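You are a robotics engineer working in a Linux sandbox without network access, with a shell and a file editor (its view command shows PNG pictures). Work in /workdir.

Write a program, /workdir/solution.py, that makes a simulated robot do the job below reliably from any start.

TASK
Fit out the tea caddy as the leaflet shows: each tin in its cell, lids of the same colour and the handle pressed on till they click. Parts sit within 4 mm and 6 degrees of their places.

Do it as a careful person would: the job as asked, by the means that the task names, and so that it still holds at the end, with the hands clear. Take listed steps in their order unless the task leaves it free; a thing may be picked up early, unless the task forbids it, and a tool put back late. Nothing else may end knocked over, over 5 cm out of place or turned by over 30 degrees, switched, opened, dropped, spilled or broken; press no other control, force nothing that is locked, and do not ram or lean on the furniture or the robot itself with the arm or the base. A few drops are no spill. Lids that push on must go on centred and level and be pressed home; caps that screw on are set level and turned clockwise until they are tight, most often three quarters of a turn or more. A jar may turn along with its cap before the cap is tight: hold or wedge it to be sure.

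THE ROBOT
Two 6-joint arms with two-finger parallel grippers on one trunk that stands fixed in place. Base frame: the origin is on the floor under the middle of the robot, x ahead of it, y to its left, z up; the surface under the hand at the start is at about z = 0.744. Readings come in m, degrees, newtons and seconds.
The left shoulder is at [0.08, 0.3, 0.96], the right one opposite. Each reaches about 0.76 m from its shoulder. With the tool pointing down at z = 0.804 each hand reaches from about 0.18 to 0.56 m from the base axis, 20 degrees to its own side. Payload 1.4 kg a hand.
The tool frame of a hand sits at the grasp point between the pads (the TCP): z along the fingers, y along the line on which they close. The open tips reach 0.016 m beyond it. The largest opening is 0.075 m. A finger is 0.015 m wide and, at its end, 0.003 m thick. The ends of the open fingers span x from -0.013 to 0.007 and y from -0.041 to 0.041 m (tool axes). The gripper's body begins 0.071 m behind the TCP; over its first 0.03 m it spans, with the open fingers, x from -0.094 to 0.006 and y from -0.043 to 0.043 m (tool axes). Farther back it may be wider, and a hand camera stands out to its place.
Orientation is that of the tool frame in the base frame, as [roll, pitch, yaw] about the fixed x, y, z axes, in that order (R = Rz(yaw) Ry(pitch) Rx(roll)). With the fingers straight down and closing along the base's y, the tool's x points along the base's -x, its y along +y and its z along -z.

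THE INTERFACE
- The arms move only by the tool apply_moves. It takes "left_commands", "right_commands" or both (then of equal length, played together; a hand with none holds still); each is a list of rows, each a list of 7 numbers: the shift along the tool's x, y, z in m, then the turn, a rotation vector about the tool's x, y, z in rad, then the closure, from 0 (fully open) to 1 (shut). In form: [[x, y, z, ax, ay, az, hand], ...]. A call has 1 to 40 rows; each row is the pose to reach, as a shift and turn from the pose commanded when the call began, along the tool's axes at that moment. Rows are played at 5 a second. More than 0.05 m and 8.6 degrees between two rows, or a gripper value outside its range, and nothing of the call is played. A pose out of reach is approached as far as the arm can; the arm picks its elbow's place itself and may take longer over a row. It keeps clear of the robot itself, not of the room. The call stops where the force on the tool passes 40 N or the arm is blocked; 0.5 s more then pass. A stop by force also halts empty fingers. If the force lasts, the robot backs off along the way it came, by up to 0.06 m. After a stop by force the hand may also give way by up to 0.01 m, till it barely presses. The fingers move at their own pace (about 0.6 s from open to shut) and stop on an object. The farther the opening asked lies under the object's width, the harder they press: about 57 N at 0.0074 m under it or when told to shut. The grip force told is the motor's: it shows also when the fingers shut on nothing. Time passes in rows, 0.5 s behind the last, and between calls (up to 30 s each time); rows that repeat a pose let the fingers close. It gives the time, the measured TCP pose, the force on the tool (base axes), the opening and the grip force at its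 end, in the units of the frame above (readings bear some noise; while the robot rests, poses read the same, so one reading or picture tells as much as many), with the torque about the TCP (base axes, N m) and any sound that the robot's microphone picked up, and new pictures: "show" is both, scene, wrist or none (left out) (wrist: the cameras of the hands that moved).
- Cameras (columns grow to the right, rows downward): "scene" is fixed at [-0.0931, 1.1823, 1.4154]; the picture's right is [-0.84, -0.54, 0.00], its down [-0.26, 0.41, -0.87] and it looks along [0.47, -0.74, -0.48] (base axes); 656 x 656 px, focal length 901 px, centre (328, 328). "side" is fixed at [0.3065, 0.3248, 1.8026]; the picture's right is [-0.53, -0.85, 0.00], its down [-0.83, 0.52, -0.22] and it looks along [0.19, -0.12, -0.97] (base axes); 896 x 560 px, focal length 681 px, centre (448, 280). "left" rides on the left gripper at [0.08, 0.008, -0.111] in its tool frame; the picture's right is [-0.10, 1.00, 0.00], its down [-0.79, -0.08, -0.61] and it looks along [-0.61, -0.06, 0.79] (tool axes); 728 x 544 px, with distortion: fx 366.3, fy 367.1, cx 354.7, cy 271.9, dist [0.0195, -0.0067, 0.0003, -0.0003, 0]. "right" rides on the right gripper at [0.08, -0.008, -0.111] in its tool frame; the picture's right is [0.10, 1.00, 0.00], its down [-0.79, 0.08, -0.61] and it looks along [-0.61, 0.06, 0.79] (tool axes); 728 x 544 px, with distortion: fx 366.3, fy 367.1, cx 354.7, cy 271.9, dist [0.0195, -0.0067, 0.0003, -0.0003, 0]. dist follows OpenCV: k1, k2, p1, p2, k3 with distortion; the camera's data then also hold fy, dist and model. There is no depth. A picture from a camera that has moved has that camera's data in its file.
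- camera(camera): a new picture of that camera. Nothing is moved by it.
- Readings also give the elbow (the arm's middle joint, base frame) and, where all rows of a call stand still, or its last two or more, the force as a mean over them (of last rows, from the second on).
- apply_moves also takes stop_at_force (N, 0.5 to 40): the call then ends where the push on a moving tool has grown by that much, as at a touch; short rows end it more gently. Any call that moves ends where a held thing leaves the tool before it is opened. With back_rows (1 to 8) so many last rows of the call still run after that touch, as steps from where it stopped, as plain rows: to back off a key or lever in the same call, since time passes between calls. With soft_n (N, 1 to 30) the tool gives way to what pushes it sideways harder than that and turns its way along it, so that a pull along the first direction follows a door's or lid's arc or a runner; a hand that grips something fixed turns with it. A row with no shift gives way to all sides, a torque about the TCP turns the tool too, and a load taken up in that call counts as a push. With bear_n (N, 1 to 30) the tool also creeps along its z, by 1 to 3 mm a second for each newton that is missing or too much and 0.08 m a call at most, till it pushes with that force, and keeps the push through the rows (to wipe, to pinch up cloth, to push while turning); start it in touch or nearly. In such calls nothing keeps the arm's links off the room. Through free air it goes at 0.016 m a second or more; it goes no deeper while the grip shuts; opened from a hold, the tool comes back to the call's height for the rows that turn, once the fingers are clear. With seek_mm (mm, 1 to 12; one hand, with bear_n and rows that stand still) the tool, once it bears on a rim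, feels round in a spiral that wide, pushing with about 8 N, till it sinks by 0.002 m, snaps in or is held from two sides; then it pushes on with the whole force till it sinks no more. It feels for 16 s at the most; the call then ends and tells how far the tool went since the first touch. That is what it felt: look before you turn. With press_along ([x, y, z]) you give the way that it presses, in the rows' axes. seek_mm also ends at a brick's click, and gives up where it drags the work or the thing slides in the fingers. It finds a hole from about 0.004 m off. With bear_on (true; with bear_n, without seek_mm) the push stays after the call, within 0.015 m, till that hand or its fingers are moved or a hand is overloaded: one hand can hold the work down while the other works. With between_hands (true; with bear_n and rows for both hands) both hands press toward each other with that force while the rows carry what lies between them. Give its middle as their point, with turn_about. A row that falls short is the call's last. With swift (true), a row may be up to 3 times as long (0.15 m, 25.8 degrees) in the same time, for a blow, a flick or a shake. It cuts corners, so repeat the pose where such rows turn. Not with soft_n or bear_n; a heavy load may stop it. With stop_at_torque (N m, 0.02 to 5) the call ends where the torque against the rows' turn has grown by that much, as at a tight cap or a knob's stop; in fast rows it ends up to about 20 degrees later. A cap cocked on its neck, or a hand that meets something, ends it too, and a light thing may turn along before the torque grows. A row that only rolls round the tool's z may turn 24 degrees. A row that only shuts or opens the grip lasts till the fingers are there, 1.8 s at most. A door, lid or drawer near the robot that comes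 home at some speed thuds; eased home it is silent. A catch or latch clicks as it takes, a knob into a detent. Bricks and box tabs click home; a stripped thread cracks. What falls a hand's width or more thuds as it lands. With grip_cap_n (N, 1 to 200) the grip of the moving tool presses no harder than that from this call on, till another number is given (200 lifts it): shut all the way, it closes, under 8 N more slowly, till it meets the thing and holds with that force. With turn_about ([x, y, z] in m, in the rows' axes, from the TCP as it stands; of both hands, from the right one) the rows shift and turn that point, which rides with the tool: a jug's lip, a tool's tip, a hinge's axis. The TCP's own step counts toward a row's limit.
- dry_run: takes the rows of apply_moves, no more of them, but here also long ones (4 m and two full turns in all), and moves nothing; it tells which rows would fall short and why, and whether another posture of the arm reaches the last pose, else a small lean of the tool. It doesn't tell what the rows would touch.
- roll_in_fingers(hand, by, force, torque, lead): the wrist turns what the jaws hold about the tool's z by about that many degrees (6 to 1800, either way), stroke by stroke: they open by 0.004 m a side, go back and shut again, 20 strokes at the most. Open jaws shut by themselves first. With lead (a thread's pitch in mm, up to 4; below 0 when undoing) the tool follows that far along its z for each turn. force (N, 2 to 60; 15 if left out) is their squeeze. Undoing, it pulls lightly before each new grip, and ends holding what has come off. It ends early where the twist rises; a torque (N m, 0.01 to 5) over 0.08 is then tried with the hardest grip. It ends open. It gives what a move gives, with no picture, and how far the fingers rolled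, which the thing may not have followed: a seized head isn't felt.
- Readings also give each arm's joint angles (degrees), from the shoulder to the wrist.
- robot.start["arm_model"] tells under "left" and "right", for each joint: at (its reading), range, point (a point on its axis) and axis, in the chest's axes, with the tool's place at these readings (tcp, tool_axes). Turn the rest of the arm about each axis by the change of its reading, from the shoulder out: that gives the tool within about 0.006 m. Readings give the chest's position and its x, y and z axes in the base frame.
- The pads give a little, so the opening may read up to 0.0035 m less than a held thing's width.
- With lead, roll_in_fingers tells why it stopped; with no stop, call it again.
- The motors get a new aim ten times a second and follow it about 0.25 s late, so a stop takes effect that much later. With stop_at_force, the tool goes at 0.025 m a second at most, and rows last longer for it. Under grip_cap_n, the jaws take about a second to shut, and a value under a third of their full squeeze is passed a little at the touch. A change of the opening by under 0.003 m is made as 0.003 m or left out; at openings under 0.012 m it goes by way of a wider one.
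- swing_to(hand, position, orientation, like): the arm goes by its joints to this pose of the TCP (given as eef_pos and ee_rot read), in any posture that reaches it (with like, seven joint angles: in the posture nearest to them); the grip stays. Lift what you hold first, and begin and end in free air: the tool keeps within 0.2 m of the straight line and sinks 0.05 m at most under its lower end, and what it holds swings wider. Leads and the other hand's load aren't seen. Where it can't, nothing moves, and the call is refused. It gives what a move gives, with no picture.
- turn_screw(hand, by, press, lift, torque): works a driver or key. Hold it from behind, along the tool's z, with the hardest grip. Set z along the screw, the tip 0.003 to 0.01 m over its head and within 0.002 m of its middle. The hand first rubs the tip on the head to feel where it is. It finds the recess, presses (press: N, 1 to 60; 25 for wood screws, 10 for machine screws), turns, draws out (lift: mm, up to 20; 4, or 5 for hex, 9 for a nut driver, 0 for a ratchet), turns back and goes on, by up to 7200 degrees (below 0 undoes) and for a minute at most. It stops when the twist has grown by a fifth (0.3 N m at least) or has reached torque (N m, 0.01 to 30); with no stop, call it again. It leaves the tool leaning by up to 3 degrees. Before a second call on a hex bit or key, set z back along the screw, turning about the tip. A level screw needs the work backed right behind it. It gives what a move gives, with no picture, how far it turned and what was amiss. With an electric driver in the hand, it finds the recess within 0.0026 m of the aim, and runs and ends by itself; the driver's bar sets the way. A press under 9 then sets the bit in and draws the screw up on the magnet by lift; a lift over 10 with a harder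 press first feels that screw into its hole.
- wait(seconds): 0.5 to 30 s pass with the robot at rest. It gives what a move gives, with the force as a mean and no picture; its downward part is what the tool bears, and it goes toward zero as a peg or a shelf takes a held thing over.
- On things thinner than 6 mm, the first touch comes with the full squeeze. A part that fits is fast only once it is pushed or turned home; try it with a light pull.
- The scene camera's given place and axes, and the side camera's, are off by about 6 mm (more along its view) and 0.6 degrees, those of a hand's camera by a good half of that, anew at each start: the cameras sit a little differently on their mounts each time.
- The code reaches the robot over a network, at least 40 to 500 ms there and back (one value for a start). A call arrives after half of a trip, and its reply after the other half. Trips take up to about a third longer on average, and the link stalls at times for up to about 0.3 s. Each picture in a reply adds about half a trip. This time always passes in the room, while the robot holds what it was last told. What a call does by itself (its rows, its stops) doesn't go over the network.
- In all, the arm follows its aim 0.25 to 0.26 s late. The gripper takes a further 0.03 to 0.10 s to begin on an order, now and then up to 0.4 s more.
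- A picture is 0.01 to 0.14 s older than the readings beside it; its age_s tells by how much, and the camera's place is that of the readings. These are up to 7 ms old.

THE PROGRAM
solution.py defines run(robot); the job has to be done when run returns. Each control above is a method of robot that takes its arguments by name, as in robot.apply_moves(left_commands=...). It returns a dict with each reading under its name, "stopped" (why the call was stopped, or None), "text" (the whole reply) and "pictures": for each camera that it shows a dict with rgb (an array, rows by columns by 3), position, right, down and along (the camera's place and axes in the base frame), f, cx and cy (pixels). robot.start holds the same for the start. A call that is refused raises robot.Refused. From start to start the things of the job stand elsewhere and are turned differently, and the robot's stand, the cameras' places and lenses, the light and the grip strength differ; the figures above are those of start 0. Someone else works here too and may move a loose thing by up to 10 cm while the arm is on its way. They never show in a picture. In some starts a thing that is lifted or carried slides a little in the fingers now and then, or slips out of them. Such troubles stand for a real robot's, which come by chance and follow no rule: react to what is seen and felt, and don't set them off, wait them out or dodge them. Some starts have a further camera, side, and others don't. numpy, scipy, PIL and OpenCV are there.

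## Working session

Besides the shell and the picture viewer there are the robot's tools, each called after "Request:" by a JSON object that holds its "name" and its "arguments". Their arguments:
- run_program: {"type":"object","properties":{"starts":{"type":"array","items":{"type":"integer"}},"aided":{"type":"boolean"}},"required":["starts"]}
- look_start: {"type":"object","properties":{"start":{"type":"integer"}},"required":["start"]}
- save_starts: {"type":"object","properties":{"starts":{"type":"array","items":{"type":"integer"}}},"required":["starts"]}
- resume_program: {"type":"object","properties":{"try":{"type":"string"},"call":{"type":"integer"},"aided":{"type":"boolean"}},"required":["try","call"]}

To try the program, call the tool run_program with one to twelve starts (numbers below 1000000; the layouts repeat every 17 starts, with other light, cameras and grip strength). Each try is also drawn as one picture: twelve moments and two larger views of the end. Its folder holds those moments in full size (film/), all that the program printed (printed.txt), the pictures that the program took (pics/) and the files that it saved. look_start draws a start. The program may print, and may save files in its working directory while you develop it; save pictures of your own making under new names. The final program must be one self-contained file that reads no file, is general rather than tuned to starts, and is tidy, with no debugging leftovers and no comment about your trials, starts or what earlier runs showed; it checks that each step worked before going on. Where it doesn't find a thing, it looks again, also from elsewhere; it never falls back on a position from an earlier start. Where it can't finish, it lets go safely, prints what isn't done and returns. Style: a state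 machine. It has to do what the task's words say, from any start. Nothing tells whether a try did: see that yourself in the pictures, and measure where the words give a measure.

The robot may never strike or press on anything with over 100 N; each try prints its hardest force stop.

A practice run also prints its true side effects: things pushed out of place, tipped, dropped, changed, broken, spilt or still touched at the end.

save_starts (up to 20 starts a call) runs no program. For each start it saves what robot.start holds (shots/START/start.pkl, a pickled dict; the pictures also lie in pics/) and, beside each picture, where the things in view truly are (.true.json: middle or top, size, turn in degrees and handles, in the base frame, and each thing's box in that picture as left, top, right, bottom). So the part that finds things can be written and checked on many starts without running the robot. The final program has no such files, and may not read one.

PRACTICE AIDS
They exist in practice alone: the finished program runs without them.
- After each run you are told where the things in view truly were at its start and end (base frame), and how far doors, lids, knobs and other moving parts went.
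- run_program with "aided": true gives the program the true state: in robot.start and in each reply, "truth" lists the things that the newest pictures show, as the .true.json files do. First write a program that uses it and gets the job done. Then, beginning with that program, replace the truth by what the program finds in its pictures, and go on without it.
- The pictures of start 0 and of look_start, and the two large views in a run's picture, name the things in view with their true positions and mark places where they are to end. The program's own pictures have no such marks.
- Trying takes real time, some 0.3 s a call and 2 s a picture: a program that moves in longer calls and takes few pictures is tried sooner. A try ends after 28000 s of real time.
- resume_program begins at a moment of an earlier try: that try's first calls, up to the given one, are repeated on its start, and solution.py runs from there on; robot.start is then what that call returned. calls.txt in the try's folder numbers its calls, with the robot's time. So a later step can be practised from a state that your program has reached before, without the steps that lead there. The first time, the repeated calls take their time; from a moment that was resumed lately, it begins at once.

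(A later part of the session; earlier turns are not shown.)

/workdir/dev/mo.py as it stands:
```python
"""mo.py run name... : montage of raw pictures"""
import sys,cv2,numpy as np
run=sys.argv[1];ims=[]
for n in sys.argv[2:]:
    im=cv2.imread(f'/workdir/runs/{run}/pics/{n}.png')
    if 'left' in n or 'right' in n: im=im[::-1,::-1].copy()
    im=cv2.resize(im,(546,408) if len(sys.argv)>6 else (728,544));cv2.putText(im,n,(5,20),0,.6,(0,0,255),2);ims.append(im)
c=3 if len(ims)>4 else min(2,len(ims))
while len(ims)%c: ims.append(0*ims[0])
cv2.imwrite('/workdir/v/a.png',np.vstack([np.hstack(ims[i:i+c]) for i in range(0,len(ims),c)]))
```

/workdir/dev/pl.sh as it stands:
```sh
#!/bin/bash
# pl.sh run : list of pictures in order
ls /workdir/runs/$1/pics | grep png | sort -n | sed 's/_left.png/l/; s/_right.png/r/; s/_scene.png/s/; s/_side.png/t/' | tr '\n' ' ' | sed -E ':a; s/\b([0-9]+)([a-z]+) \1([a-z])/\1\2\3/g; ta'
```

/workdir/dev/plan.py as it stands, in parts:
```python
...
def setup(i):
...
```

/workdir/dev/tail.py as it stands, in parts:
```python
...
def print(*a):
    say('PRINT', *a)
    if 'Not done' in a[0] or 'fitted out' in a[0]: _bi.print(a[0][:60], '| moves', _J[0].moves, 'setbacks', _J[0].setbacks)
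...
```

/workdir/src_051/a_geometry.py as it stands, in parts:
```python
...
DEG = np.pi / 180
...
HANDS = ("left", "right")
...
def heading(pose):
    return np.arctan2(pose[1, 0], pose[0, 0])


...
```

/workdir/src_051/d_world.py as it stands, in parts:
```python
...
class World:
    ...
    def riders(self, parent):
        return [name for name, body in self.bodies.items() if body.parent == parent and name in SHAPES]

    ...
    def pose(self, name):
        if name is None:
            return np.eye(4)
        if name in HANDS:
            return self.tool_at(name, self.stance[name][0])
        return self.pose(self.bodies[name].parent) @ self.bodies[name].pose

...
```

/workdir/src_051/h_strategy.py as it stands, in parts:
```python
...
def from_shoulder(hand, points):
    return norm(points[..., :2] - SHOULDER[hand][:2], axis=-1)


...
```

```bash
cd /workdir; sed -n 1,165p src/e_lookout.py
```

```text
# ---------------------------------------------------------------- finding things

MOUNT_DOUBT, FIXED_CAMERA_DOUBT = spread(2.5, 2.5, 3, 0.35, 0.35, 0.35), spread(6, 6, 10, 0.6, 0.6, 0.6)
TABLE_HEIGHT, TABLE_DOUBT = 742.0, spread(z=8)
SLOT_PLAY, SEATED = spread(0.7, 0.4, 0.1, 1.2, 0.05, 0.3), spread(0, 0, 0.3, 0.3, 0.3, 0.3)
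NUDGE, SLIP = spread(4, 4, yaw=2.5), spread(4, 0.2, 4, 0.5, 6, 0.5)
END_ON = adjoint(shift(z=TIN_HEIGHT)) @ spread(pitch=20) @ adjoint(shift(z=TIN_HEIGHT)).T
TUMBLE = adjoint(shift(z=GRIP_HEIGHT)) @ spread(4, 4, 4, 5, 3, 3) @ adjoint(shift(z=GRIP_HEIGHT)).T
ROCKING = spread(1, 1, roll=5)
RACK_TURNED = shift(y=-39.7) @ turn("z", np.pi)
ON_TABLE = ("caddy", "rack", *LIDS, *TINS)


def painted(picture, shape, poses, up=(0, 0, 1)):
    """For poses before the camera: which paint spots face it, have their colour, and have that colour around them."""
    tests = []
    for colour, spots in shape.paint.items():
        facing = shape.distance(spots + 4 * unit(inv(poses)[..., None, :3, 3] - spots)) > 1.9
        around = spots + 25 * unit((spots - shape.spots.mean(0)) * (1 - np.abs(up)))
        tests.append([facing, *(picture.has_colour(colour, picture.project(carry(poses, points)))
                                for points in (spots, around))])
    return np.concatenate(tests, -1)


class Lookout:
    """Keeps the world in step with the pictures, and finds the things that are new or have moved."""

    def __init__(self, world):
        self.world = world
        self.sightings = dict.fromkeys(SHAPES, 0)
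        self.label_votes = 0.0
        world.put("table", None, shift(z=TABLE_HEIGHT), TABLE_DOUBT)

    def study(self, picture, wanted=()):
        """Takes in a picture and returns the things seen in it, but for those in the hands."""
        world = self.world
        self.calibrate(picture)
        seen, doubted = self.confirm(picture, [name for name in SHAPES if name in world.bodies
                                               and world.bodies[name].parent not in HANDS])
        if len(doubted) > max(2, len(seen)) and picture.hand:
            world.loosen(picture.hand + " offset", np.diag((0.4 * OFFSET_DOUBT) ** 2))
        more, doubted = self.confirm(picture, doubted)
        seen += more
        if "rack" in seen and sum((part in doubted) - (part in seen) for part in world.riders("rack")) > 0:
            self.check_rack(picture)
        for name in SHAPES:
            if picture.hand and doubted.get(name, 1) < 0.45:
                self.sightings[name] = 0
            loose = world.bodies[name].parent == "table" if name in world.bodies else name in ON_TABLE
            if loose and name not in seen and (name in doubted or name in wanted or not self.sightings[name]):
                seen += [name] * self.search(picture, name, name in wanted)
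        if "caddy" in seen:
            self.read_label(picture)
        return seen

    def calibrate(self, picture):
        world, hand = self.world, picture.hand
        if picture.camera not in world.bodies:
            if hand:
                mount = inv(forward(hand, world.stance[hand][0])) @ picture.told_pose
                world.put(picture.camera, hand, mount, MOUNT_DOUBT)
            else:
                world.put(picture.camera, None, picture.told_pose, FIXED_CAMERA_DOUBT)
        if hand:
            match = world.match(picture, hand + " gripper")
            if match.score > 0.65 and match.surprise < 30:
                world.absorb(picture, hand + " gripper", match)

    def paint(self, picture, name, match, trust):
        """The share of the paint in sight that has its colour; with little in sight, the trust counts."""
        facing, coloured, _ = painted(picture, SHAPES[name], match.pose)
        spots = carry(self.world.pose(picture.camera) @ match.pose, SHAPES[name].spots)
        facing &= self.world.in_sight(picture, spots, name) & (SHAPES[name].distance(SHAPES[name].spots) < 1)
        return ((facing & coloured).sum() + 4 * trust) / (facing.sum() + 4)

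    def confirm(self, picture, names):
        """The things seen where expected, and the scores of those that fit badly although in plain view.

        A plate that is seen edge-on tells little of its pose, and a tin that is seen end-on nothing of its lean.
        """
        world, seen, doubted = self.world, [], {}
        for name in names:
            body, match, moved = world.bodies[name], world.match(picture, name), False
            held, edge_on = body.parent in HANDS, name in RACKED and body.parent == picture.hand
            end_on = held and name in TINS and norm(world.relation(name, picture.camera)[0][:2, 3]) < 40
            mishap = SLIP * (not edge_on) if held else level(body.pose, NUDGE) * (body.parent == "table")
            mishap += ROCKING * ((name, body.parent) == ("handle", "rack"))
            in_view = match.share > 0.4 or match.extent > 60
            if mishap.any() and in_view and (match.score < 0.55 or match.surprise > 25):
                wider = world.match(picture, name, mishap)
                gain = wider.score - match.score - 0.005 * (wider.surprise - match.surprise)
                if gain > 0.1 and wider.score > (0.55 if held else 0.65):
                    match, moved = wider, True
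            sure = held or name == "handle" and match.score > 0.58
            plausible = match.score and match.surprise < 30 and (sure or self.paint(picture, name, match, 1) > 0.35)
            enough = 0.45 if (held or lean(body.pose) > 1) and match.share > 0.6 else 0.58
            if plausible and match.score > enough and (match.share > 0.25 or match.extent > 35):
                if moved:
                    world.loosen(name, mishap)
                    for hand, error in product({picture.hand, body.parent} & set(HANDS), ("play", "offset")):
                        world.loosen(f"{hand} {error}", np.diag((2.5 * PLAY_DOUBT) ** 2))
                world.absorb(picture, name, match, 4 * SLIP * edge_on + END_ON * end_on)
                self.sightings[name] += 1
                seen.append(name)
            elif match.share > 0.6:
                doubted[name] = match.score * plausible
        return seen, doubted

    def candidates(self, picture, name, rest):
        """Free places on the table at which the picture has the colours of the thing, if it rests so."""
        shape, camera = SHAPES[name], self.world.relation("table", picture.camera)[0]
        colour, spots = next(iter(shape.paint.items()))
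        pixels = grid(*(range(0, size, 3) for size in picture.size))
        pixels = pixels[picture.has_colour(colour, pixels)]
        if len(pixels) < 8:
            return []
        rays = rotate(camera, picture.rays(RANDOM.permutation(pixels)[:400]))
        rays = rays[rays[:, 2] < -0.1]
        places = camera[:3, 3] + rays * (carry(rest, spots)[:, 2].mean() - camera[2, 3]) / rays[:, 2:]
        others = [other for other in self.world.riders("table")
                  if other != name and self.sightings[other] > 1 and (name, other) != ("handle", "rack")]
        on_table = carry(self.world.pose("table"), places * (1, 1, 0) + (0, 0, 3))
        places = places[self.world.clearance(on_table, others, 9) > 5]
        turning = 0 if shape.rings and not lean(rest) else 1 / shape.radius
        places[:, 2] = RANDOM.uniform(-np.pi, np.pi, len(places)) * shape.radius
        for width in shape.radius * np.array([0.3, 0.15, 0.08, 0.04, 0]):
            if not len(places):
                return []
            poses = shift(*places[:, :2].T) @ turn("z", places[:, 2] * turning) @ rest
            facing, coloured, around = painted(picture, shape, inv(camera) @ poses, rest[2, :3])
            scores, kept = (facing & coloured).sum(1) / (facing.sum(1) + 2) - 0.7 * around.mean(1), []
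            while len(kept) < 4 and scores.max() > (0.15 if width else 0.4):
                kept.append(scores.argmax())
                scores[norm((places - places[kept[-1]]) * (1, 1, turning > 0), axis=1) < shape.radius] = 0
            places = np.repeat(places[kept], 50, 0)
            places += width * RANDOM.normal(size=places.shape) * (np.arange(len(places)) % 50 > 0)[:, None]
        return list(poses[kept])

    def try_pose(self, picture, name, pose):
        """How well a thing and what it bears fit the picture near a pose, that pose made good, and the match."""
        trial = self.world.copy()
        self.place(trial, name, pose, spread(5, 5, yaw=10 if lean(pose) > 0.1 else 4 * (not SHAPES[name].rings)))
        match = trial.match(picture, name)
        if not match.score or match.share < 0.55 and match.extent < 90 or self.paint(picture, name, match, 0) < 0.55:
            return 0, pose, match
        trial.absorb(picture, name, match)
        if not -8 < carry(trial.bodies[name].pose, np.vstack(SHAPES[name].solids))[:, 2].min() < RACK_TOP + 8:
            return 0, pose, match
        riders = [trial.match(picture, part) for part in trial.riders(name) if match.score > 0.6]
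        score = np.mean([match.score, *(rider.score + 0.08 for rider in riders if rider.share > 0.4)])
        return min(score, match.score), trial.bodies[name].pose, match

    def search(self, picture, name, fallen):
        poses = self.candidates(picture, name, np.eye(4))
        if name == "caddy" and name in self.world.bodies:
            poses = [pose @ turn("z", np.pi * (pose[:3, 0] @ self.world.pose(name)[:3, 0] < 0)) for pose in poses]
        if name == "rack":
            poses += [pose @ RACK_TURNED for pose in poses]
        for rest in LYING.get(name, []) * fallen:
            poses += [pose @ inv(rest) @ turn("z", yaw * DEG) @ rest for pose in self.candidates(picture, name, rest)
                      for yaw in range(0, 360, 90 if name in TINS else 180)]
        for keep in (2, 1):
            fits = sorted((self.try_pose(picture, name, pose) for pose in poses), key=lambda fit: -fit[0])
```

```bash
cd /workdir; sed -n 165,205p src/e_lookout.py; cat src/g_planner.py
```

```text
            fits = sorted((self.try_pose(picture, name, pose) for pose in poses), key=lambda fit: -fit[0])
            poses = [pose for score, pose, _ in fits[:keep] if score > 0.4]
        if not poses or fits[0][0] < (0.58 if name == "handle" else 0.52 if lean(poses[0]) > 0.1 else 0.66):
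            return False
        has_heading = lean(poses[0]) > 0.1 or not SHAPES[name].rings
        self.place(self.world, name, poses[0], spread(60, 60, yaw=30 * has_heading))
        self.world.absorb(picture, name, fits[0][2])
        self.sightings[name] = 1
        return True

    @staticmethod
    def place(world, name, pose, covariance):
        world.put(name, "table", pose, level(pose, covariance) + TUMBLE * (name == "handle"), SHAPES[name])
        for part, slot in RACKED.items():
            if name == "rack" and part not in world.bodies:
                world.put(part, name, shift(0, slot, RACK_FLOOR), SLOT_PLAY, SHAPES[part])

    def check_rack(self, picture):
        """The rack's plate looks the same either way round; what stands in it tells which way it is."""
        pose = self.world.bodies["rack"].pose
        present, turned = (self.try_pose(picture, "rack", each) for each in (pose, pose @ RACK_TURNED))
        if turned[0] > max(present[0] + 0.08, 0.66):
            self.place(self.world, "rack", pose @ RACK_TURNED, NUDGE)
            self.world.absorb(picture, "rack", turned[2])

    def read_label(self, picture):
        """Votes on whether the leaf label is on the wall that is taken for the caddy's front."""
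        for side in SIDES:
            spots = LABEL * (1, side, 1)
            if self.world.in_sight(picture, carry(self.world.pose("caddy"), spots)).all():
                pixels = picture.project(carry(self.world.relation(picture.camera, "caddy")[0], spots))
                if np.linalg.svd(pixels - pixels.mean(0))[1][1] > 10:
                    self.label_votes += side * (0.6 - picture.has_colour("wood", pixels).mean())


class Ground:
    """A map that tells bare table from its edge and from things that aren't part of the job."""
    STEP, CORNER, SIZE = 10, np.array([0, -900]), (110, 180)

    def __init__(self):
        self.cells = self.CORNER + self.STEP * grid(*map(range, self.SIZE))


# ---------------------------------------------------------------- postures and paths

DOWN = np.diag([-1.0, 1, -1, 1])
PAD_POINT = np.array([2.0, 0, 9])
FINGER_END = np.array([(7, 0, 15.9), (-3.9, 0, 15.9), (-16.7, 0, 2.1)])
TRUNK = Shape([box((-100, 162), 455, (795, 930))])


def slanted(tilt):
    """The tool pointing down, with its fingers swung by the tilt towards x."""
    return turn("y", -np.asarray(tilt, float)) @ DOWN


def stand_by(hand, bearing, out, height, yaw=0, tilt=0, roll=0):
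    """A posture high over the table, given about the shoulder in degrees and millimetres."""
    place = shift(*SHOULDER[hand]) @ turn("z", bearing * DEG) @ shift(out, 0, height)
    return inverse(hand, place @ turn("z", yaw * DEG) @ slanted(tilt * DEG) @ turn("x", roll * DEG))


REST = {"left": stand_by("left", 25, 200, 30), "right": stand_by("right", -20, 200, 30)}


def finger_probes(opening):
    """Points on the fingers, and the margins that they are to keep."""
    depths = np.array([15.9, 12, 8, 3, -3, -11, -20, -30, -42, -54, -68])
    back = np.interp(-depths, (-15.9, -2.1, 35, 53), (-3.9, -16.7, -50, -96))
    thick = np.interp(-depths, (-15.9, 0, 11, 54), (2.9, 5.6, 7.6, 25))
    points = np.vstack([np.c_[7 + share * (back - 7), side * (opening / 2 + layer * thick), depths]
                        for share, layer in ((0, 0), (0, 1), (0.5, 1), (1, 1), (1, 0)) for side in SIDES])
    points = np.vstack([points, grid((7, -45, -96), (-43, -20, 0, 20, 43), (-66, -84))])
    return points, 0.05 * (15.9 - points[:, 2])


def hand_clearance(world, hand, joints, opening, ignoring=(), load=None):
    """For each posture, the least room around the arm and what it holds, and the lowest points that were tried."""
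    tool = world.tool_at(hand, joints)
    points, margins = finger_probes(opening)
    if load:
        outline = carry(world.bodies[load].pose, SHAPES[load].fixed_edges[::3, :3])
        points, margins = np.vstack([points, outline]), np.r_[margins, np.zeros(len(outline))]
    centres, radii = spheres(hand, joints + world.joint_error(hand, joints), ARM_SPHERES[2:])
    points = np.concatenate([carry(tool, points), carry(world.base_error(hand), centres)], -2)
    margins = np.r_[margins, radii]
    names = [name for name in SHAPES if name in world.bodies and name not in (*ignoring, load)]
    gaps = np.minimum(world.clearance(points, names, margins + 24), TRUNK.distance(points))
    if "table" not in ignoring:
        gaps = np.minimum(gaps, points[..., 2] - world.pose("table")[2, 3])
    return (gaps - margins).min(-1), points - np.outer(margins, (0, 0, 1))


def posture_cost(joints):
    """Grows as a joint nears its limit or the elbow straightens."""
    room = np.minimum(leeway(joints), (joints[..., 2] - LOWEST[2] - 5 * DEG) / 2) / DEG
    return np.where(room > 0.5, 6 * np.exp(-np.abs(room) / 3), np.inf)


def unsteadiness(joints, play):
    """A cost for fitting a part with so much play while the elbow is stretched."""
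    return 0.6 / play * (np.maximum(-joints[..., 2] / DEG - 30, 0) / 11) ** 2


class Planner:
    """Finds postures and paths that keep clear of everything known."""

    def __init__(self, world, ground):
        self.world, self.ground = world, ground
        self.failures = {hand: [] for hand in HANDS}

    def load(self, hand):
        return next(iter(self.world.riders(hand)), None)

    def crowding(self, hand, joints, opening, ignoring=()):
        """A cost for each posture that grows as the hand nears the table, and as it nears anything else."""
        gap, points = hand_clearance(self.world, hand, joints, opening, ("table", *ignoring))
        heights = points[..., 2] - self.world.pose("table")[2, 3]
        gaps, clutter = np.array([gap, heights.min(-1)]), (self.ground.clutter(points) - heights).max(-1)
        return np.where(gaps > 0.3, 6 * np.exp(-np.abs(gaps) / 2.5), np.inf).sum(0) + np.maximum(clutter, 0) / 5

    def descent(self, hand, tools, lift):
        """Postures on the way down to these poses of the tool, the last first."""
        low, middle, high = (self.world.joints_for(hand, shift(z=height) @ tools) for height in (0, lift / 2, lift))
        return low, high, middle, high - 3 * DEG * LIFT, high - 6 * DEG * LIFT

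    def pose_costs(self, hand, tools, opening, lift, ignoring=()):
        """The cost of coming down to each of these poses of the tool; poses that have failed cost more."""
        postures = self.descent(hand, tools, lift)
        costs = np.maximum(posture_cost(postures[0]), posture_cost(postures[1]))
        for joints in postures:
            alive = np.isfinite(costs)
            if alive.any():
                cost = posture_cost(joints[alive]) + self.crowding(hand, joints[alive], opening, ignoring)
                costs[alive] = np.maximum(costs[alive], cost)
        return costs + 2 * sum(alike(failure, tools, 30, 17) for failure in self.failures[hand])

    def arm_gap(self, hand, joints, other_joints):
        (own, own_radii), (other, other_radii) = (spheres(name, angles, ARM_SPHERES + HAND_SPHERES)
                                                  for name, angles in ((hand, joints), (OTHER[hand], other_joints)))
        return (norm(own[..., None, :] - other, axis=-1) - own_radii[:, None] - other_radii).min((-1, -2))

    def levelled(self, hand, path):
        """The path with the wrist turned so that a load leans no more than at its ends."""
        tools = forward(hand, path)
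        up = unit(np.linspace(tools[0, 2, :3], tools[-1, 2, :3], len(path)))
        twist = np.cross(up, tools[:, 2, :3])
        pivot = shift(*inv(FLANGE)[:3, 3])
        turned = inverse(hand, tools @ pivot @ to_pose(np.c_[0 * twist, twist]) @ inv(pivot))
        return np.clip(turned, np.minimum(LOWEST, path), np.maximum(HIGHEST, path))

    def route(self, hand, goal, opening):
        """A low path to a posture that has room all the way."""
        start, load = self.world.stance[hand][0], self.load(hand)
        best, best_cost = None, np.inf
        for height, drawn_in in product((0, 30, 60, 100, 150, 220), (False, True)):
            first, last = raised(start, max(0, height - self.lead(hand, start, goal))), \
                raised(goal, max(0, height - self.lead(hand, goal, start)))
            detour = [np.r_[end[0], REST[hand][1:4], end[4:]] for end in (first, last)] if drawn_in else []
            across = between(first, *detour, last)
            path = np.vstack([between(start, first)[:-1], self.levelled(hand, across) if load else across,
                              between(last, goal)[1:]])
            gap, points = hand_clearance(self.world, hand, path, opening, load=load)
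            clutter = (self.ground.clutter(points) + self.world.pose("table")[2, 3] - points[..., 2]).max(-1)
            gap = np.minimum(gap, self.arm_gap(hand, path, self.world.stance[OTHER[hand]][0]))
            away = [norm(points[..., :2] - points[end, :, :2], axis=-1).max(1) for end in (0, -1)]
            wanted = np.minimum(16, np.minimum(gap[0] + 0.2 * away[0], gap[-1] + 0.2 * away[1]) - 2)
            cost = (height / 50 + 3 * drawn_in + 2 * max(0, (wanted - gap).max())
                    + max(0, clutter.max() - max(clutter[0], clutter[-1], -15)) / 4)
            if cost < best_cost and gap.min() > min(0, gap[0], gap[-1]) - 2:
                best, best_cost = path, cost
            if best_cost < height / 50 + 0.5:
                break
        if best is None:
            raise Setback("no free path")
        return best

    @staticmethod
    def lead(hand, joints, other):
        """How much higher the tool is in the one posture than in the other."""
        return max(0, forward(hand, joints)[2, 3] - forward(hand, other)[2, 3])

    def viewpoint(self, hand, picture, points, axis, others):
        """A posture from which the camera sees the points about along the axis, clear of the other arm's postures."""
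        world, count, middle = self.world, 30000, points.mean(0)
        bearing = np.arctan2(*(middle - SHOULDER[hand])[1::-1]) + RANDOM.uniform(-1.5, 1.5, count)
        distance = RANDOM.uniform(220, 470, count)
        aim = to_pose(np.c_[np.zeros((count, 3)), RANDOM.uniform((-0.55, 0.15, -1), (0.55, 0.6, 1), (count, 3))])
        tools = (shift(*middle) @ turn("z", bearing) @ slanted(RANDOM.uniform(0.2, 1.15, count)) @ shift(z=-distance)
                 @ aim @ shift(*-world.bodies[picture.camera].pose[:3, 3]))
        joints = world.joints_for(hand, tools)
        good = posture_cost(joints) < 1.2
        for other in others:
            good[good] = self.arm_gap(hand, joints[good], other) > 35
        good &= np.cumsum(good) <= 400
        views = middle - carry(tools[good], [world.bodies[picture.camera].pose[:3, 3]])[:, 0]
        merits = np.minimum(np.abs(unit(views) @ axis), 0.75) - distance[good] / 1000
        order = np.argsort(-merits)
        order = order[self.crowding(hand, joints[good][order], 10) < 0.004][:50]
        trial, best, best_score = world.copy(), None, -np.inf
        for posture, merit in zip(joints[good][order], merits[order]):
            trial.stance.update({hand: (posture, 0), OTHER[hand]: (others[0], 0)})
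            score = merit + 1.5 * trial.in_sight(picture, points).mean()
            if score > best_score:
                best, best_score = posture, score
        return best
```

```bash
cd /workdir; cat dev/res.py dev/cont_handle.py dev/drop.sh dev/st.py dev/mk.sh; ls runs/051_start1030; sed -n 545,560p runs/051_start1030/calls.txt | cut -c1-200
```

```text
"""res.py run call script : build a solution that restores the job's state at a look call; the script defines test(job)"""
import sys; sys.path.insert(0,'/workdir/dev')
from st import *
import base64,zlib,os
run,n=sys.argv[1],int(sys.argv[2]); e=log(full(run))[n]; assert 'world' in e
w,G,P,S=state(run,n)
def plain(x):
    if isinstance(x,np.ndarray): return ('@',x.tolist())
    if isinstance(x,dict): return {k:plain(v) for k,v in x.items()}
    if isinstance(x,(tuple,list)): return [plain(v) for v in x]
    return x
blob=base64.b64encode(zlib.compress(pickle.dumps(plain(dict(w=e['world'],reaches=G.reaches,heights=G.heights,bias=e['bias'],fric=e['fric'])))))
open('/tmp/res_tail.py','w').write('''
import base64 as _b64, zlib as _zl
def _un(x):
    if isinstance(x, tuple): return np.array(x[1])
    if isinstance(x, dict): return {k: _un(v) for k, v in x.items()}
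    return [_un(v) for v in x] if isinstance(x, list) else x
def main(job):
    d = _un(_pk.loads(_zl.decompress(_b64.b64decode(%r)))); s = d['w']; w = job.world; sh = {n: b.shape for n, b in w.bodies.items()}
    w.bodies = {n: Body(p, T, SHAPES.get(n) or sh.get(n)) for n, (p, T) in s['bodies'].items()}
    w.spans, w.values, w.covariance, w.slack = s['spans'], s['values'], s['cov'], s['slack']
    job.lookout.sightings = {n: 2 * (n in w.bodies) for n in SHAPES}; job.ground.reaches, job.ground.heights = d['reaches'], d['heights']
    job.todo = [n for n in job.todo if w.bodies[n].parent in ('table', 'rack', *HANDS)]
    for h in HANDS: job.arms.set_opening(h, 0 if w.riders(h) else job.arms.opening(h)); job.arms.regain(h)
    job.look(*HANDS)
    test(job)
'''%blob+open(sys.argv[3]).read())
os.system('dev/mk.sh dev/tail.py /tmp/res_tail.py')
LEFT = 8
def test(job):
    w = job.world
    if w.bodies['green tin'].parent == 'caddy':
        job.front = min(SIDES, key=lambda f: norm((leaflet(f)['green tin'].pose - w.bodies['green tin'].pose)[:3, 3])); job.strategy.seats = leaflet(job.front)
    job.strategy.arranged = True; w.attach('handle', 'table'); job.lookout.sightings['handle'] = 0
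    job.survey = lambda: State.CHOOSE
    job.moves = MOST_MOVES - LEFT
    job.run()
#!/bin/bash
# drop.sh RUN_START dy lean : resume build that lets the handle go over the rack, shifted and leaning; prints the call
cd /workdir; export OMP_NUM_THREADS=1; d=$(printf 'runs/%03d_start%s' ${1%_*} ${1#*_})
n=$(grep -m1 "== MOVE handle" $d/log.txt | sed 's/^\[\([0-9]*\).*/\1/')
dev/mk.sh dev/tail.py >/dev/null
(echo "LEFT = 10"; sed "s/^    job.run()/    lift = job.lift\n    def once():\n        job.lift = lift; lift(); h = job.move.hand; T = w.pose('handle'); s = np.sign(T[:3, 1] @ w.pose('rack')[:3, 1])\n        job.arms.go(h, T @ shift(y=s * $2) @ turn('x', -s * $3 * DEG) @ inv(w.bodies['handle'].pose)); job.arms.work_fingers(h, 74); job.arms.rise(h, 50); job.arms.work_fingers(h, 8)\n        raise Setback('dropped')\n    job.lift = once\n    job.run()/" dev/cont.py) > /tmp/c.py
python dev/res.py $1 $n /tmp/c.py; echo call $n
"""helpers: strategy/planner from a logged world; top view drawing"""
import sys; sys.path.insert(0,'/workdir/dev')
from rv import *
def state(run,n):
    run=full(run);e=next(e for e in log(run)[n::-1] if 'world' in e);w,L=rebuild(e['world']);G=Ground()
    G.views,G.votes=pickle.load(open(f'/workdir/runs/{run}/map.pkl','rb'));w0,_=rebuild(next(e for e in log(run)[8:] if 'world' in e)['world']);G.finish(w0)
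    w.take_stance({h:(read_joints(log(run)[n]['r'],h),round(log(run)[n]['r'][h+'_width']*1e3,1)) for h in HANDS})
    P=Planner(w,G);return w,G,P,Strategy(P)
def top(w,G,z=0.9):
    im=np.full((int(700*z),int(1100*z),3),255,np.uint8);px=lambda p:np.c_[(550-p[:,1])*z,(900-p[:,0])*z].astype(np.int32)
    for c,r,h in zip(px(G.cells),G.reaches.ravel(),G.heights.ravel()):
        if r or h: cv2.circle(im,tuple(c),4,(200,200,255) if h else (225,225,225),-1)
    col=dict(green=(0,160,0),red=(0,0,220),yellow=(0,200,220),blue=(220,80,0),orange=(0,130,255),purple=(160,0,160))
    for n in SHAPES:
        if n in w.bodies:
            pts=px(carry(w.pose(n),np.vstack(SHAPES[n].solids)));cv2.drawContours(im,[cv2.convexHull(pts)],0,col.get(n.split()[0],(0,0,0)),-1 if 'tin' in n else 2)
    return im
#!/bin/bash
cd /workdir; cat src/[a-y]_*.py "$@" > solution.py; python -m py_compile solution.py && wc -l solution.py
calls.txt
film
film.png
pics
printed.txt
solution.py
545 1347.5 s apply_moves
546 1348.6 s apply_moves
547 1356.4 s apply_moves
548 1358.9 s apply_moves
549 1361.0 s apply_moves
550 1362.8 s apply_moves
551 1365.4 s apply_moves
552 1366.3 s swing_to
553 1368.1 s apply_moves
554 1374.1 s apply_moves
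555 1375.1 s apply_moves
556 1383.5 s apply_moves
557 1384.4 s apply_moves
558 1393.2 s apply_moves
559 1394.2 s apply_moves
560 1403.6 s apply_moves
```

```bash
cd /workdir; dev/pl.sh 051_start1035 | head -c 300; python dev/mo.py 051_start1035 016_left 029_left 029_scene 031_left
```

```text
000lrst 003lr 005lr 008lr 011lr 016l 029lrs 031lrs 033lrs 035lrs 038lrs 041lrs 043lrs 047lrs 051lrs 054lrs 056lrs 060lrs 062lrs 066lrs 068lrs 070lrs 072lrs 074lrs 076lrs 078lrs 081lrs 084lrs 086lrs 088lrs 091lrs 093lrs 095lrs 
```

View /workdir/v/a.png

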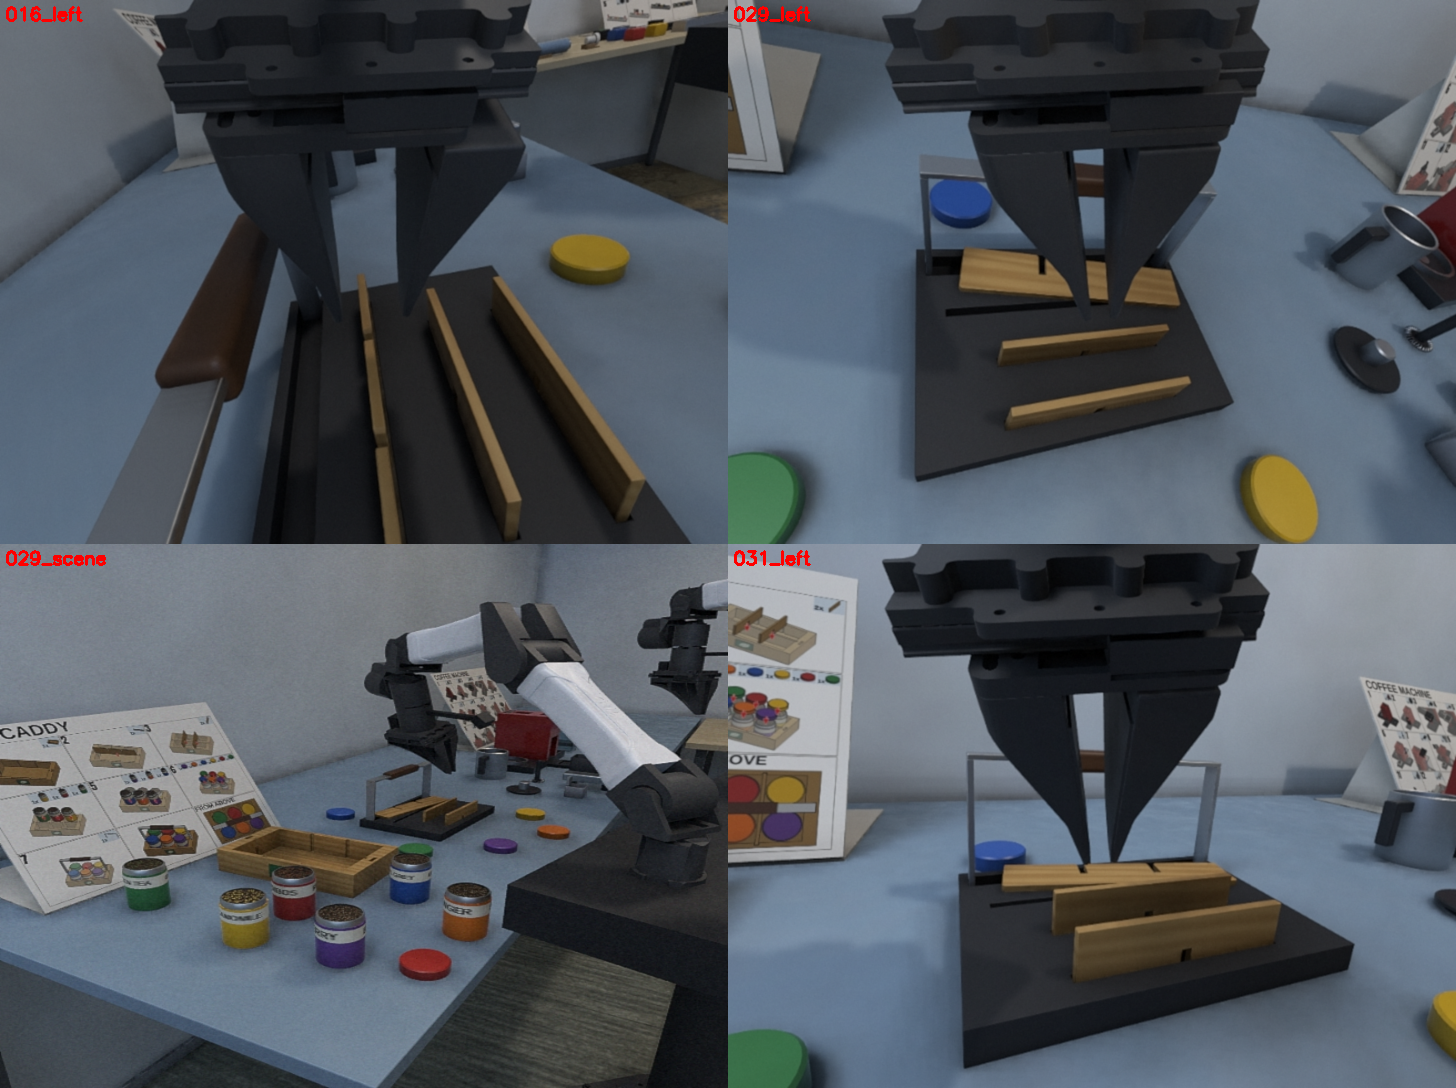

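```bash
cd /workdir; dev/pl.sh 051_start1025 | tr ' ' '\n' | sed -n '85,125p' | tr '\n' ' '; python dev/mo.py 051_start1025 385_scene 387_right 389_right 389_scene
```

```text
437lr 440l 450l 453l 455l 457l 459l 461l 466lr 469l 479l 482l 484l 486l 488l 490l 496lr 499l 506l 510l 512l 514l 516l 518l 524lr 528r 537r 542r 545r 547r 553lr 556r 563r 567r 569r 571r 578lr 582l 590l 594l 596l 
```

View /workdir/v/a.png

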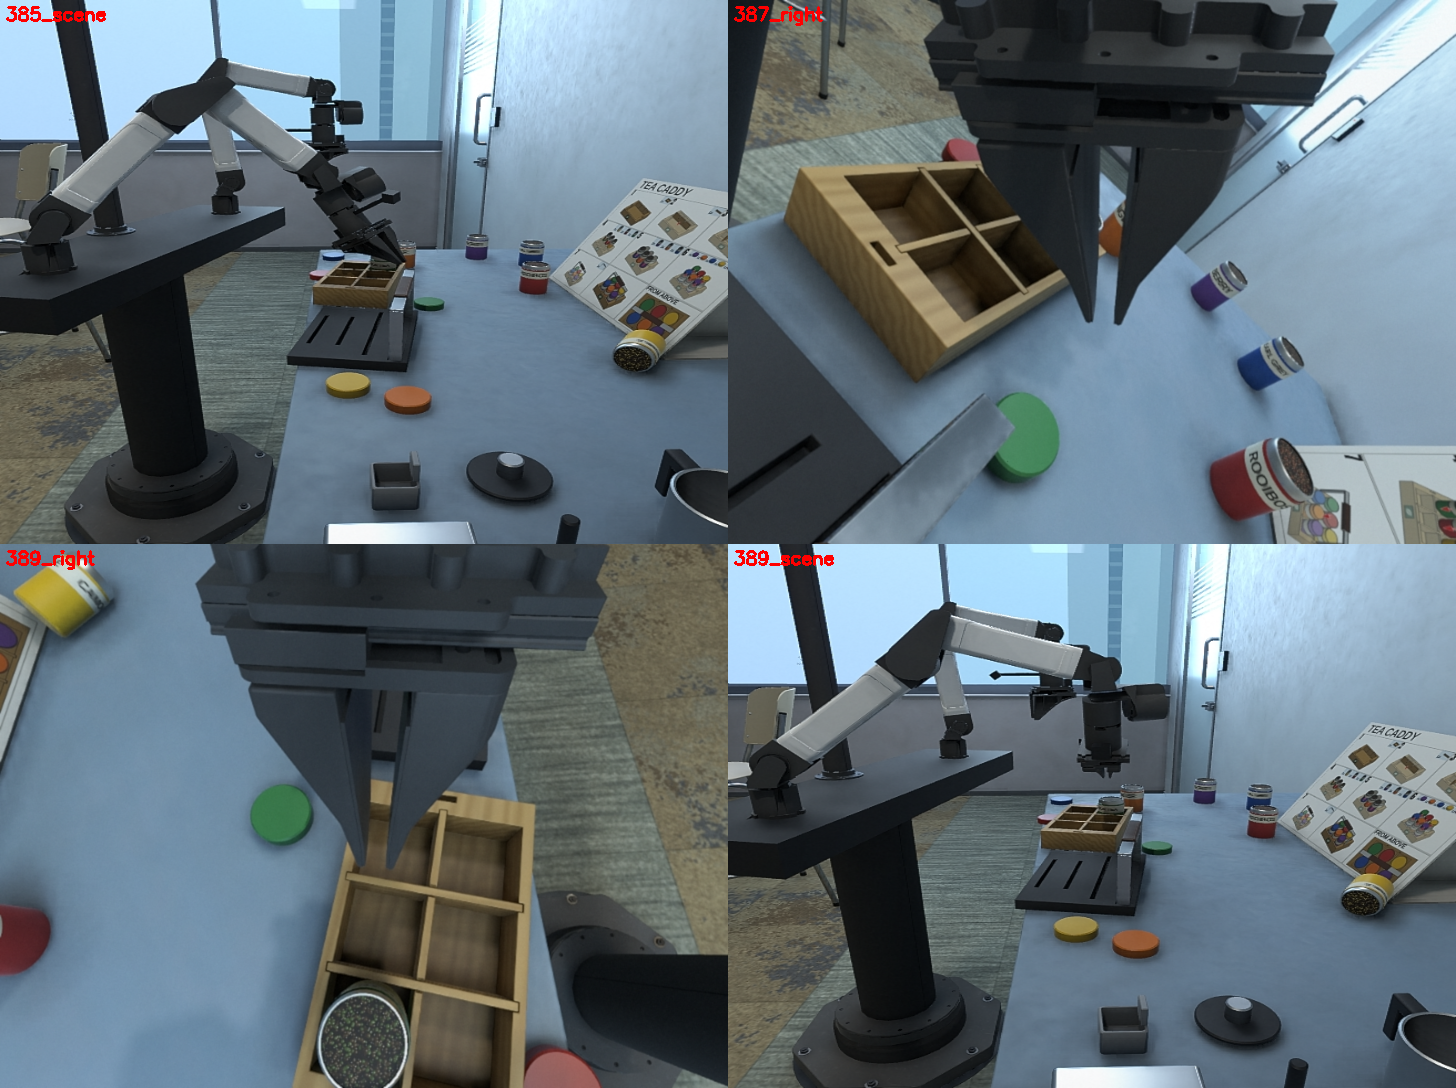

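```bash
cd /workdir; cat dev/plan.py; ls shots | tr '\n' ' ' | tail -c 300; grep -n "squeeze" runs/017_start0/solution.py | head -5
```

```text
"""strategy alone, moves applied by teleport"""
import sys; sys.path.insert(0,'/workdir/dev')
from lib import *
import os
def setup(i):
    w=World({h:(REST[h],8) for h in HANDS});L=Lookout(w);G=Ground()
    th=util.things(i);z=np.mean([t['foot_top_z'][0] for t in th if ' tin' in t['name']])*1e3
    w.put('table',None,shift(z=z),spread())
    for t in th:
        n={'tea caddy':'caddy','long divider':'rack'}.get(t['name']) or (t['name'].split()[0]+(' lid' if 'lid' in t['name'] else ' tin'))
        if n in ON_TABLE: L.place(w,n,shift(*np.array(t['centre'][:2])*1e3)@turn('z',t['yaw']*DEG*(n in('caddy','rack'))),spread())
    f='/workdir/maps/%d.pkl'%i
    if os.path.exists(f): G.views,G.votes=pickle.load(open(f,'rb'))
    else:
        G.views+=5;G.votes+=5*(G.cells[:,0]>min(w.pose(n)[0,3] for n in w.riders('table'))-45)
    G.finish(w);return w,G
def sh(n): return ''.join(x[:1] if i==0 else x[0].upper() for i,x in enumerate(n.split()))
def plan(i):
    w,G=setup(i);S=Strategy(Planner(w,G));todo=[n for s in STEPS for n in s];out=[];t0=time.time()
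    if any(n not in w.bodies for n in ON_TABLE): return '%d incomplete truth'%i
    home=w.bodies['rack'].pose
    while len(out)<45:
        m=S.next_move(todo) if todo else S.restoring('rack',home)
        if not m:
            if not todo:
                if norm((w.bodies['rack'].pose-home)[:3,3])>40: out.append('FAIL-restore')
                break
            n=todo.pop(0);out.append('FAIL-'+sh(n));w.put(n,S.seats[n].parent,S.seats[n].pose,spread());continue
        d=norm((m.seat.pose-w.bodies[m.name].pose)[:2,3]);tilt=np.arccos(-m.grip[2,2])/DEG
        if m.handling is globals().get('TOWING'):
            t=m.seat.parent;p=w.pose(t)[:3,3];u=unit((p-SHOULDER[m.hand])*(1,1,0));out.append('[TOW %s %s%.0f x%.0f (%.1f)]'%(sh(t),m.hand[0],tilt,(m.hold@shift(*PAD_POINT))[0,3],m.cost))
            w.bodies[t].pose=shift(*u*(EASY_REACH-5-from_shoulder(m.hand,p)))@w.bodies[t].pose;continue
        if m.seat.parent=='table': out.append('[%s %s%.0f d%.0f]'%(m.name if ' ' not in m.name else sh(m.name)+'~'*m.handling.slides+'^'*(m.handling is NIPPING),m.hand[0],tilt,d))
        else: out.append('%s:%s%.0f(%.0f)'%(sh(m.name),m.hand[0],tilt,m.cost) if m.cost>5 else '.');todo.remove(m.name)
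        w.put(m.name,m.seat.parent,m.seat.pose if not SHAPES[m.name].rings else shift(*m.seat.pose[:3,3]),spread())
    return '%d %.0fs '%(i,time.time()-t0)+' '.join(out).replace(' .','.')
if __name__=='__main__':
    from multiprocessing import Pool
    with Pool(2) as p:
        for r in p.imap(plan,[int(a) for a in sys.argv[1:]]): print(r,flush=True)
3 284 287 29 290 3 30 300 301 304 307 31 317 318 32 321 324 33 334 335 338 34 341 35 351 352 355 358 36 368 37 38 39 4 40 41 42 43 44 45 46 47 48 49 5 50 51 52 53 54 55 56 57 58 59 6 60 61 62 63 64 65 66 67 68 69 7 70 71 72 73 74 75 76 77 78 79 8 80 81 82 83 84 85 86 87 88 89 9 90 91 92 93 94 95 96 
```

Request:
{"name": "save_starts", "arguments": {"starts": [1032]}}

```text
shots/1032: start.pkl, pics/000_scene.true.json, pics/000_right.true.json, pics/000_left.true.json, pics/000_side.true.json
```

```bash
cd /workdir/dev; export OMP_NUM_THREADS=1; python plan.py 1032; python - <<'E'
import sys; sys.path.insert(0,'.')
from plan import *
from st import top
w,G=setup(1032)
for n in w.riders('table'): print(n,w.pose(n)[:2,3].round(),round(heading(w.pose(n))/DEG),[round(from_shoulder(h,w.pose(n)[:3,3])) for h in HANDS])
E
cd ..; python - <<'E'
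import cv2
im=cv2.imread('/workdir/runs/051_start1032/film.png');print(im.shape);cv2.imwrite('/workdir/v/a.png',im)
E
```

```text
1032 27s [gL r19 d181] [yL l1 d128] [caddy l30 d197] [bL r29 d231] [oL r39 d171] [rack r50 d230]........ FAIL-bT.... oL:l29(5).. [rack r50 d230]
blue tin [806. 106.] 0 [771, 849]
blue lid [ 557. -299.] 0 [778, 497]
green tin [549. 309.] 0 [489, 781]
green lid [532. -30.] 0 [576, 544]
rack [ 777. -203.] -65 [876, 724]
orange tin [466. 250.] 0 [409, 684]
orange lid [ 598. -151.] 0 [702, 558]
purple tin [740. 241.] 0 [683, 869]
purple lid [ 500. -173.] 0 [646, 458]
red tin [636. 273.] 0 [577, 812]
red lid [441. 149.] 0 [410, 589]
caddy [650.  62.] -81 [636, 692]
yellow tin [565. 227.] 0 [510, 730]
yellow lid [500.  62.] 0 [500, 570]
(1000, 1280, 3)
```

View /workdir/v/a.png

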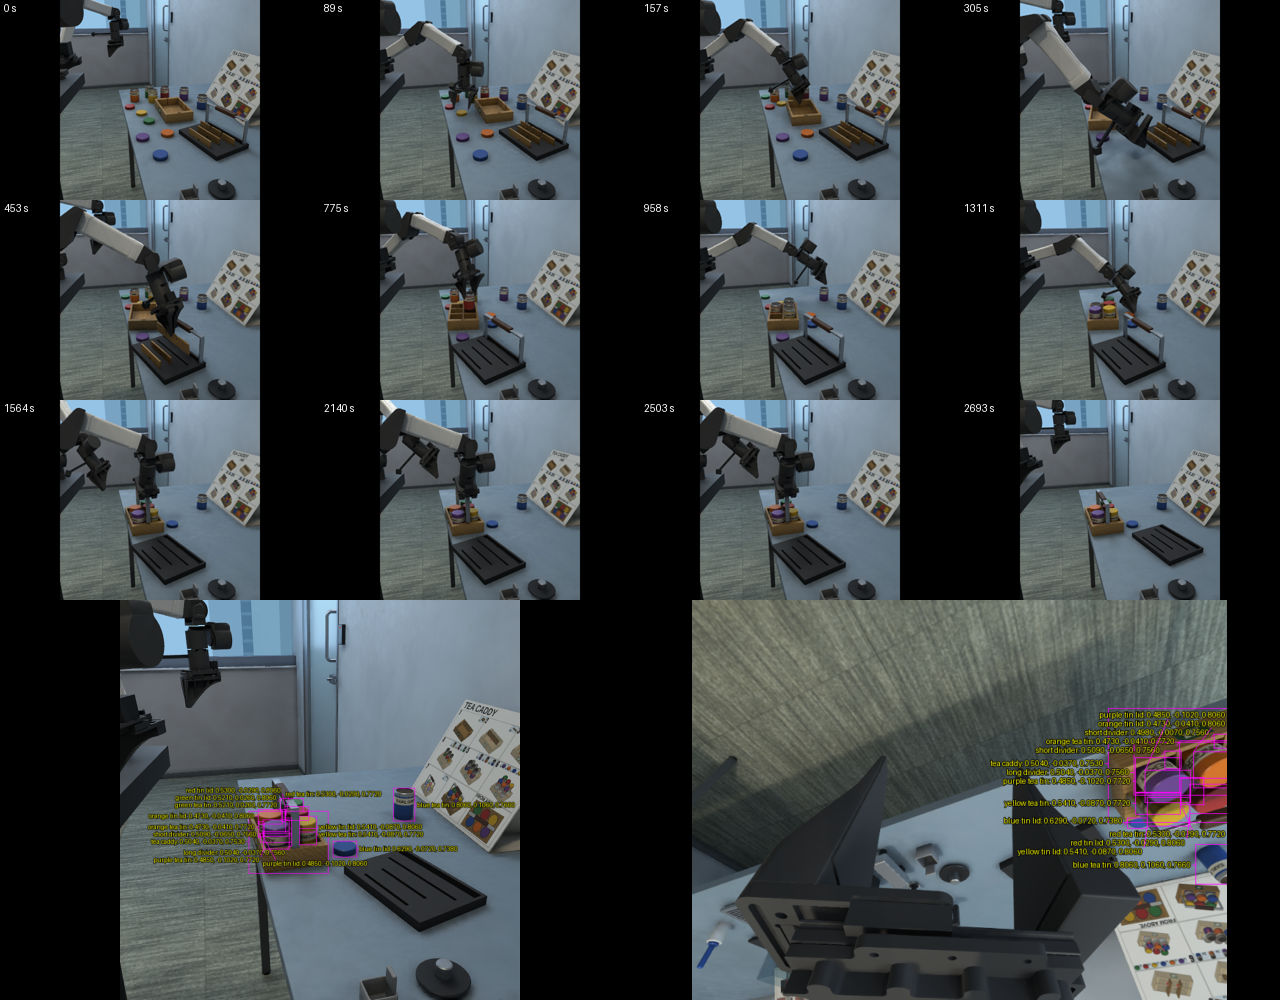

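```bash
cd /workdir; L=$(dev/pl.sh 051_start1033 | tr ' ' '\n' | grep . | tail -3 | tr '\n' ' '); echo $L; set -- $L; python dev/mo.py 051_start1033 ${2%%[a-z]*}_right ${2%%[a-z]*}_left ${3%%[a-z]*}_right ${3%%[a-z]*}_scene; python -c "
import cv2;im=cv2.imread('/workdir/v/a.png');cv2.imwrite('/workdir/v/a.png',cv2.resize(im,None,fx=.7,fy=.7,interpolation=3))"
```

```text
1175lrs 1177lrs 1179lrs
```

View /workdir/v/a.png

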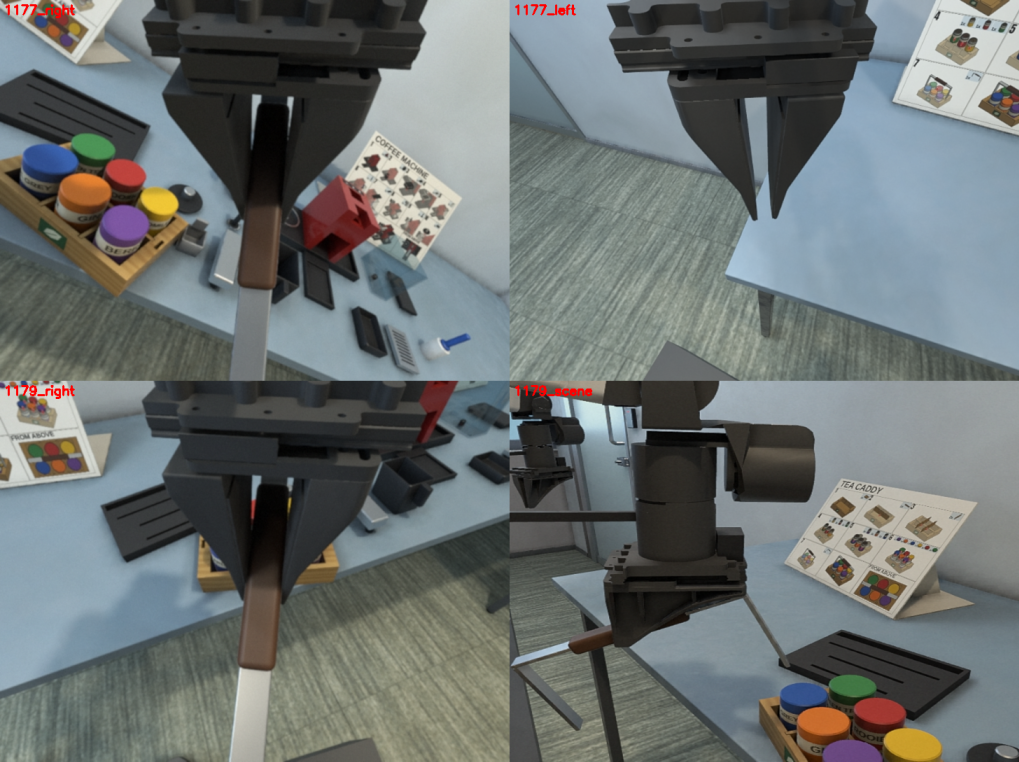

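```bash
cd /workdir; grep -n "RACK_TOP\b.*=\|GRIP_HEIGHT.*=" src/b_shapes.py | head -3; grep -n "def lean\|def heading\|def upright\|def alike\|def level" -A4 src/a_geometry.py | grep -v '^--' | cut -c1-150; grep -n "middle\|radius" src/b_shapes.py | head; cat dev/ed.py | head -20
```

```text
90:RACK_TOP, RACK_FLOOR = 17.8, 5.0
91:DIVIDER_HEIGHT, TIN_HEIGHT, LID_HEIGHT, GRIP_HEIGHT = 38.0, 71.1, 14.0, 101.2
117:    return Shape([plate], wires(plate) + wires(box(102, (31.3, 49.2), (RACK_TOP, RACK_TOP))), paint=paint)
91:def heading(pose):
92-    return np.arctan2(pose[1, 0], pose[0, 0])
93-
94-
95:def lean(pose):
96-    return np.arccos(np.clip(pose[..., 2, 2], -1, 1))
97-
98-
99:def upright(pose):
100-    return shift(*pose[:3, 3]) @ turn("z", heading(pose))
101-
102-
103:def alike(first, second, millimetres, degrees):
104-    changes = norm((first - second)[..., :3, :], axis=-2)
105-    return (changes[..., 3] < millimetres) & (changes[..., :3].max(-1) < degrees * DEG)
106-
107-
9:    """Convex solids and what shows of them: lines, rings (radius, z), flanks (radius, z0, z1), spots of paint.
19:        self.middle = (self.low + self.high) / 2
20:        self.radius = norm(corners - self.middle, axis=1).max()
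32:    def sample_ring(radius, z):
35:        return np.c_[radius * cos, radius * sin, z + zero, -sin, cos, zero]
48:        for (radius, bottom, top), side in product(self.flanks, SIDES):
49:            if norm(eye[:2]) > radius:
50:                angle = np.arctan2(eye[1], eye[0]) + side * np.arccos(radius / norm(eye[:2]))
51:                lines.append([(radius * np.cos(angle), radius * np.sin(angle), z) for z in (bottom, top)])
52:        brows = [self.sample_ring(radius, z) for radius, z in self.brows if eye[2] - z < 0.4 * norm(eye[:2])]
def sub(path, a, b):
    path=path if path.startswith('/') else '/workdir/'+path
    s=open(path).read(); assert s.count(a)==1,(path,a,s.count(a)); open(path,'w').write(s.replace(a,b))
def between(path, a, b, new):
    """replace from the start of a up to the start of b"""
    path=path if path.startswith('/') else '/workdir/'+path
    s=open(path).read(); assert s.count(a)==1,(path,a,s.count(a)); i=s.index(a); j=s.index(b,i+1) if b else len(s); open(path,'w').write(s[:i]+new+s[j:])
A,B,C,D,E,F,G,H,J=['src/%s.py'%n for n in 'a_geometry b_shapes c_picture d_world e_lookout f_arms g_planner h_strategy j_job'.split()]
```

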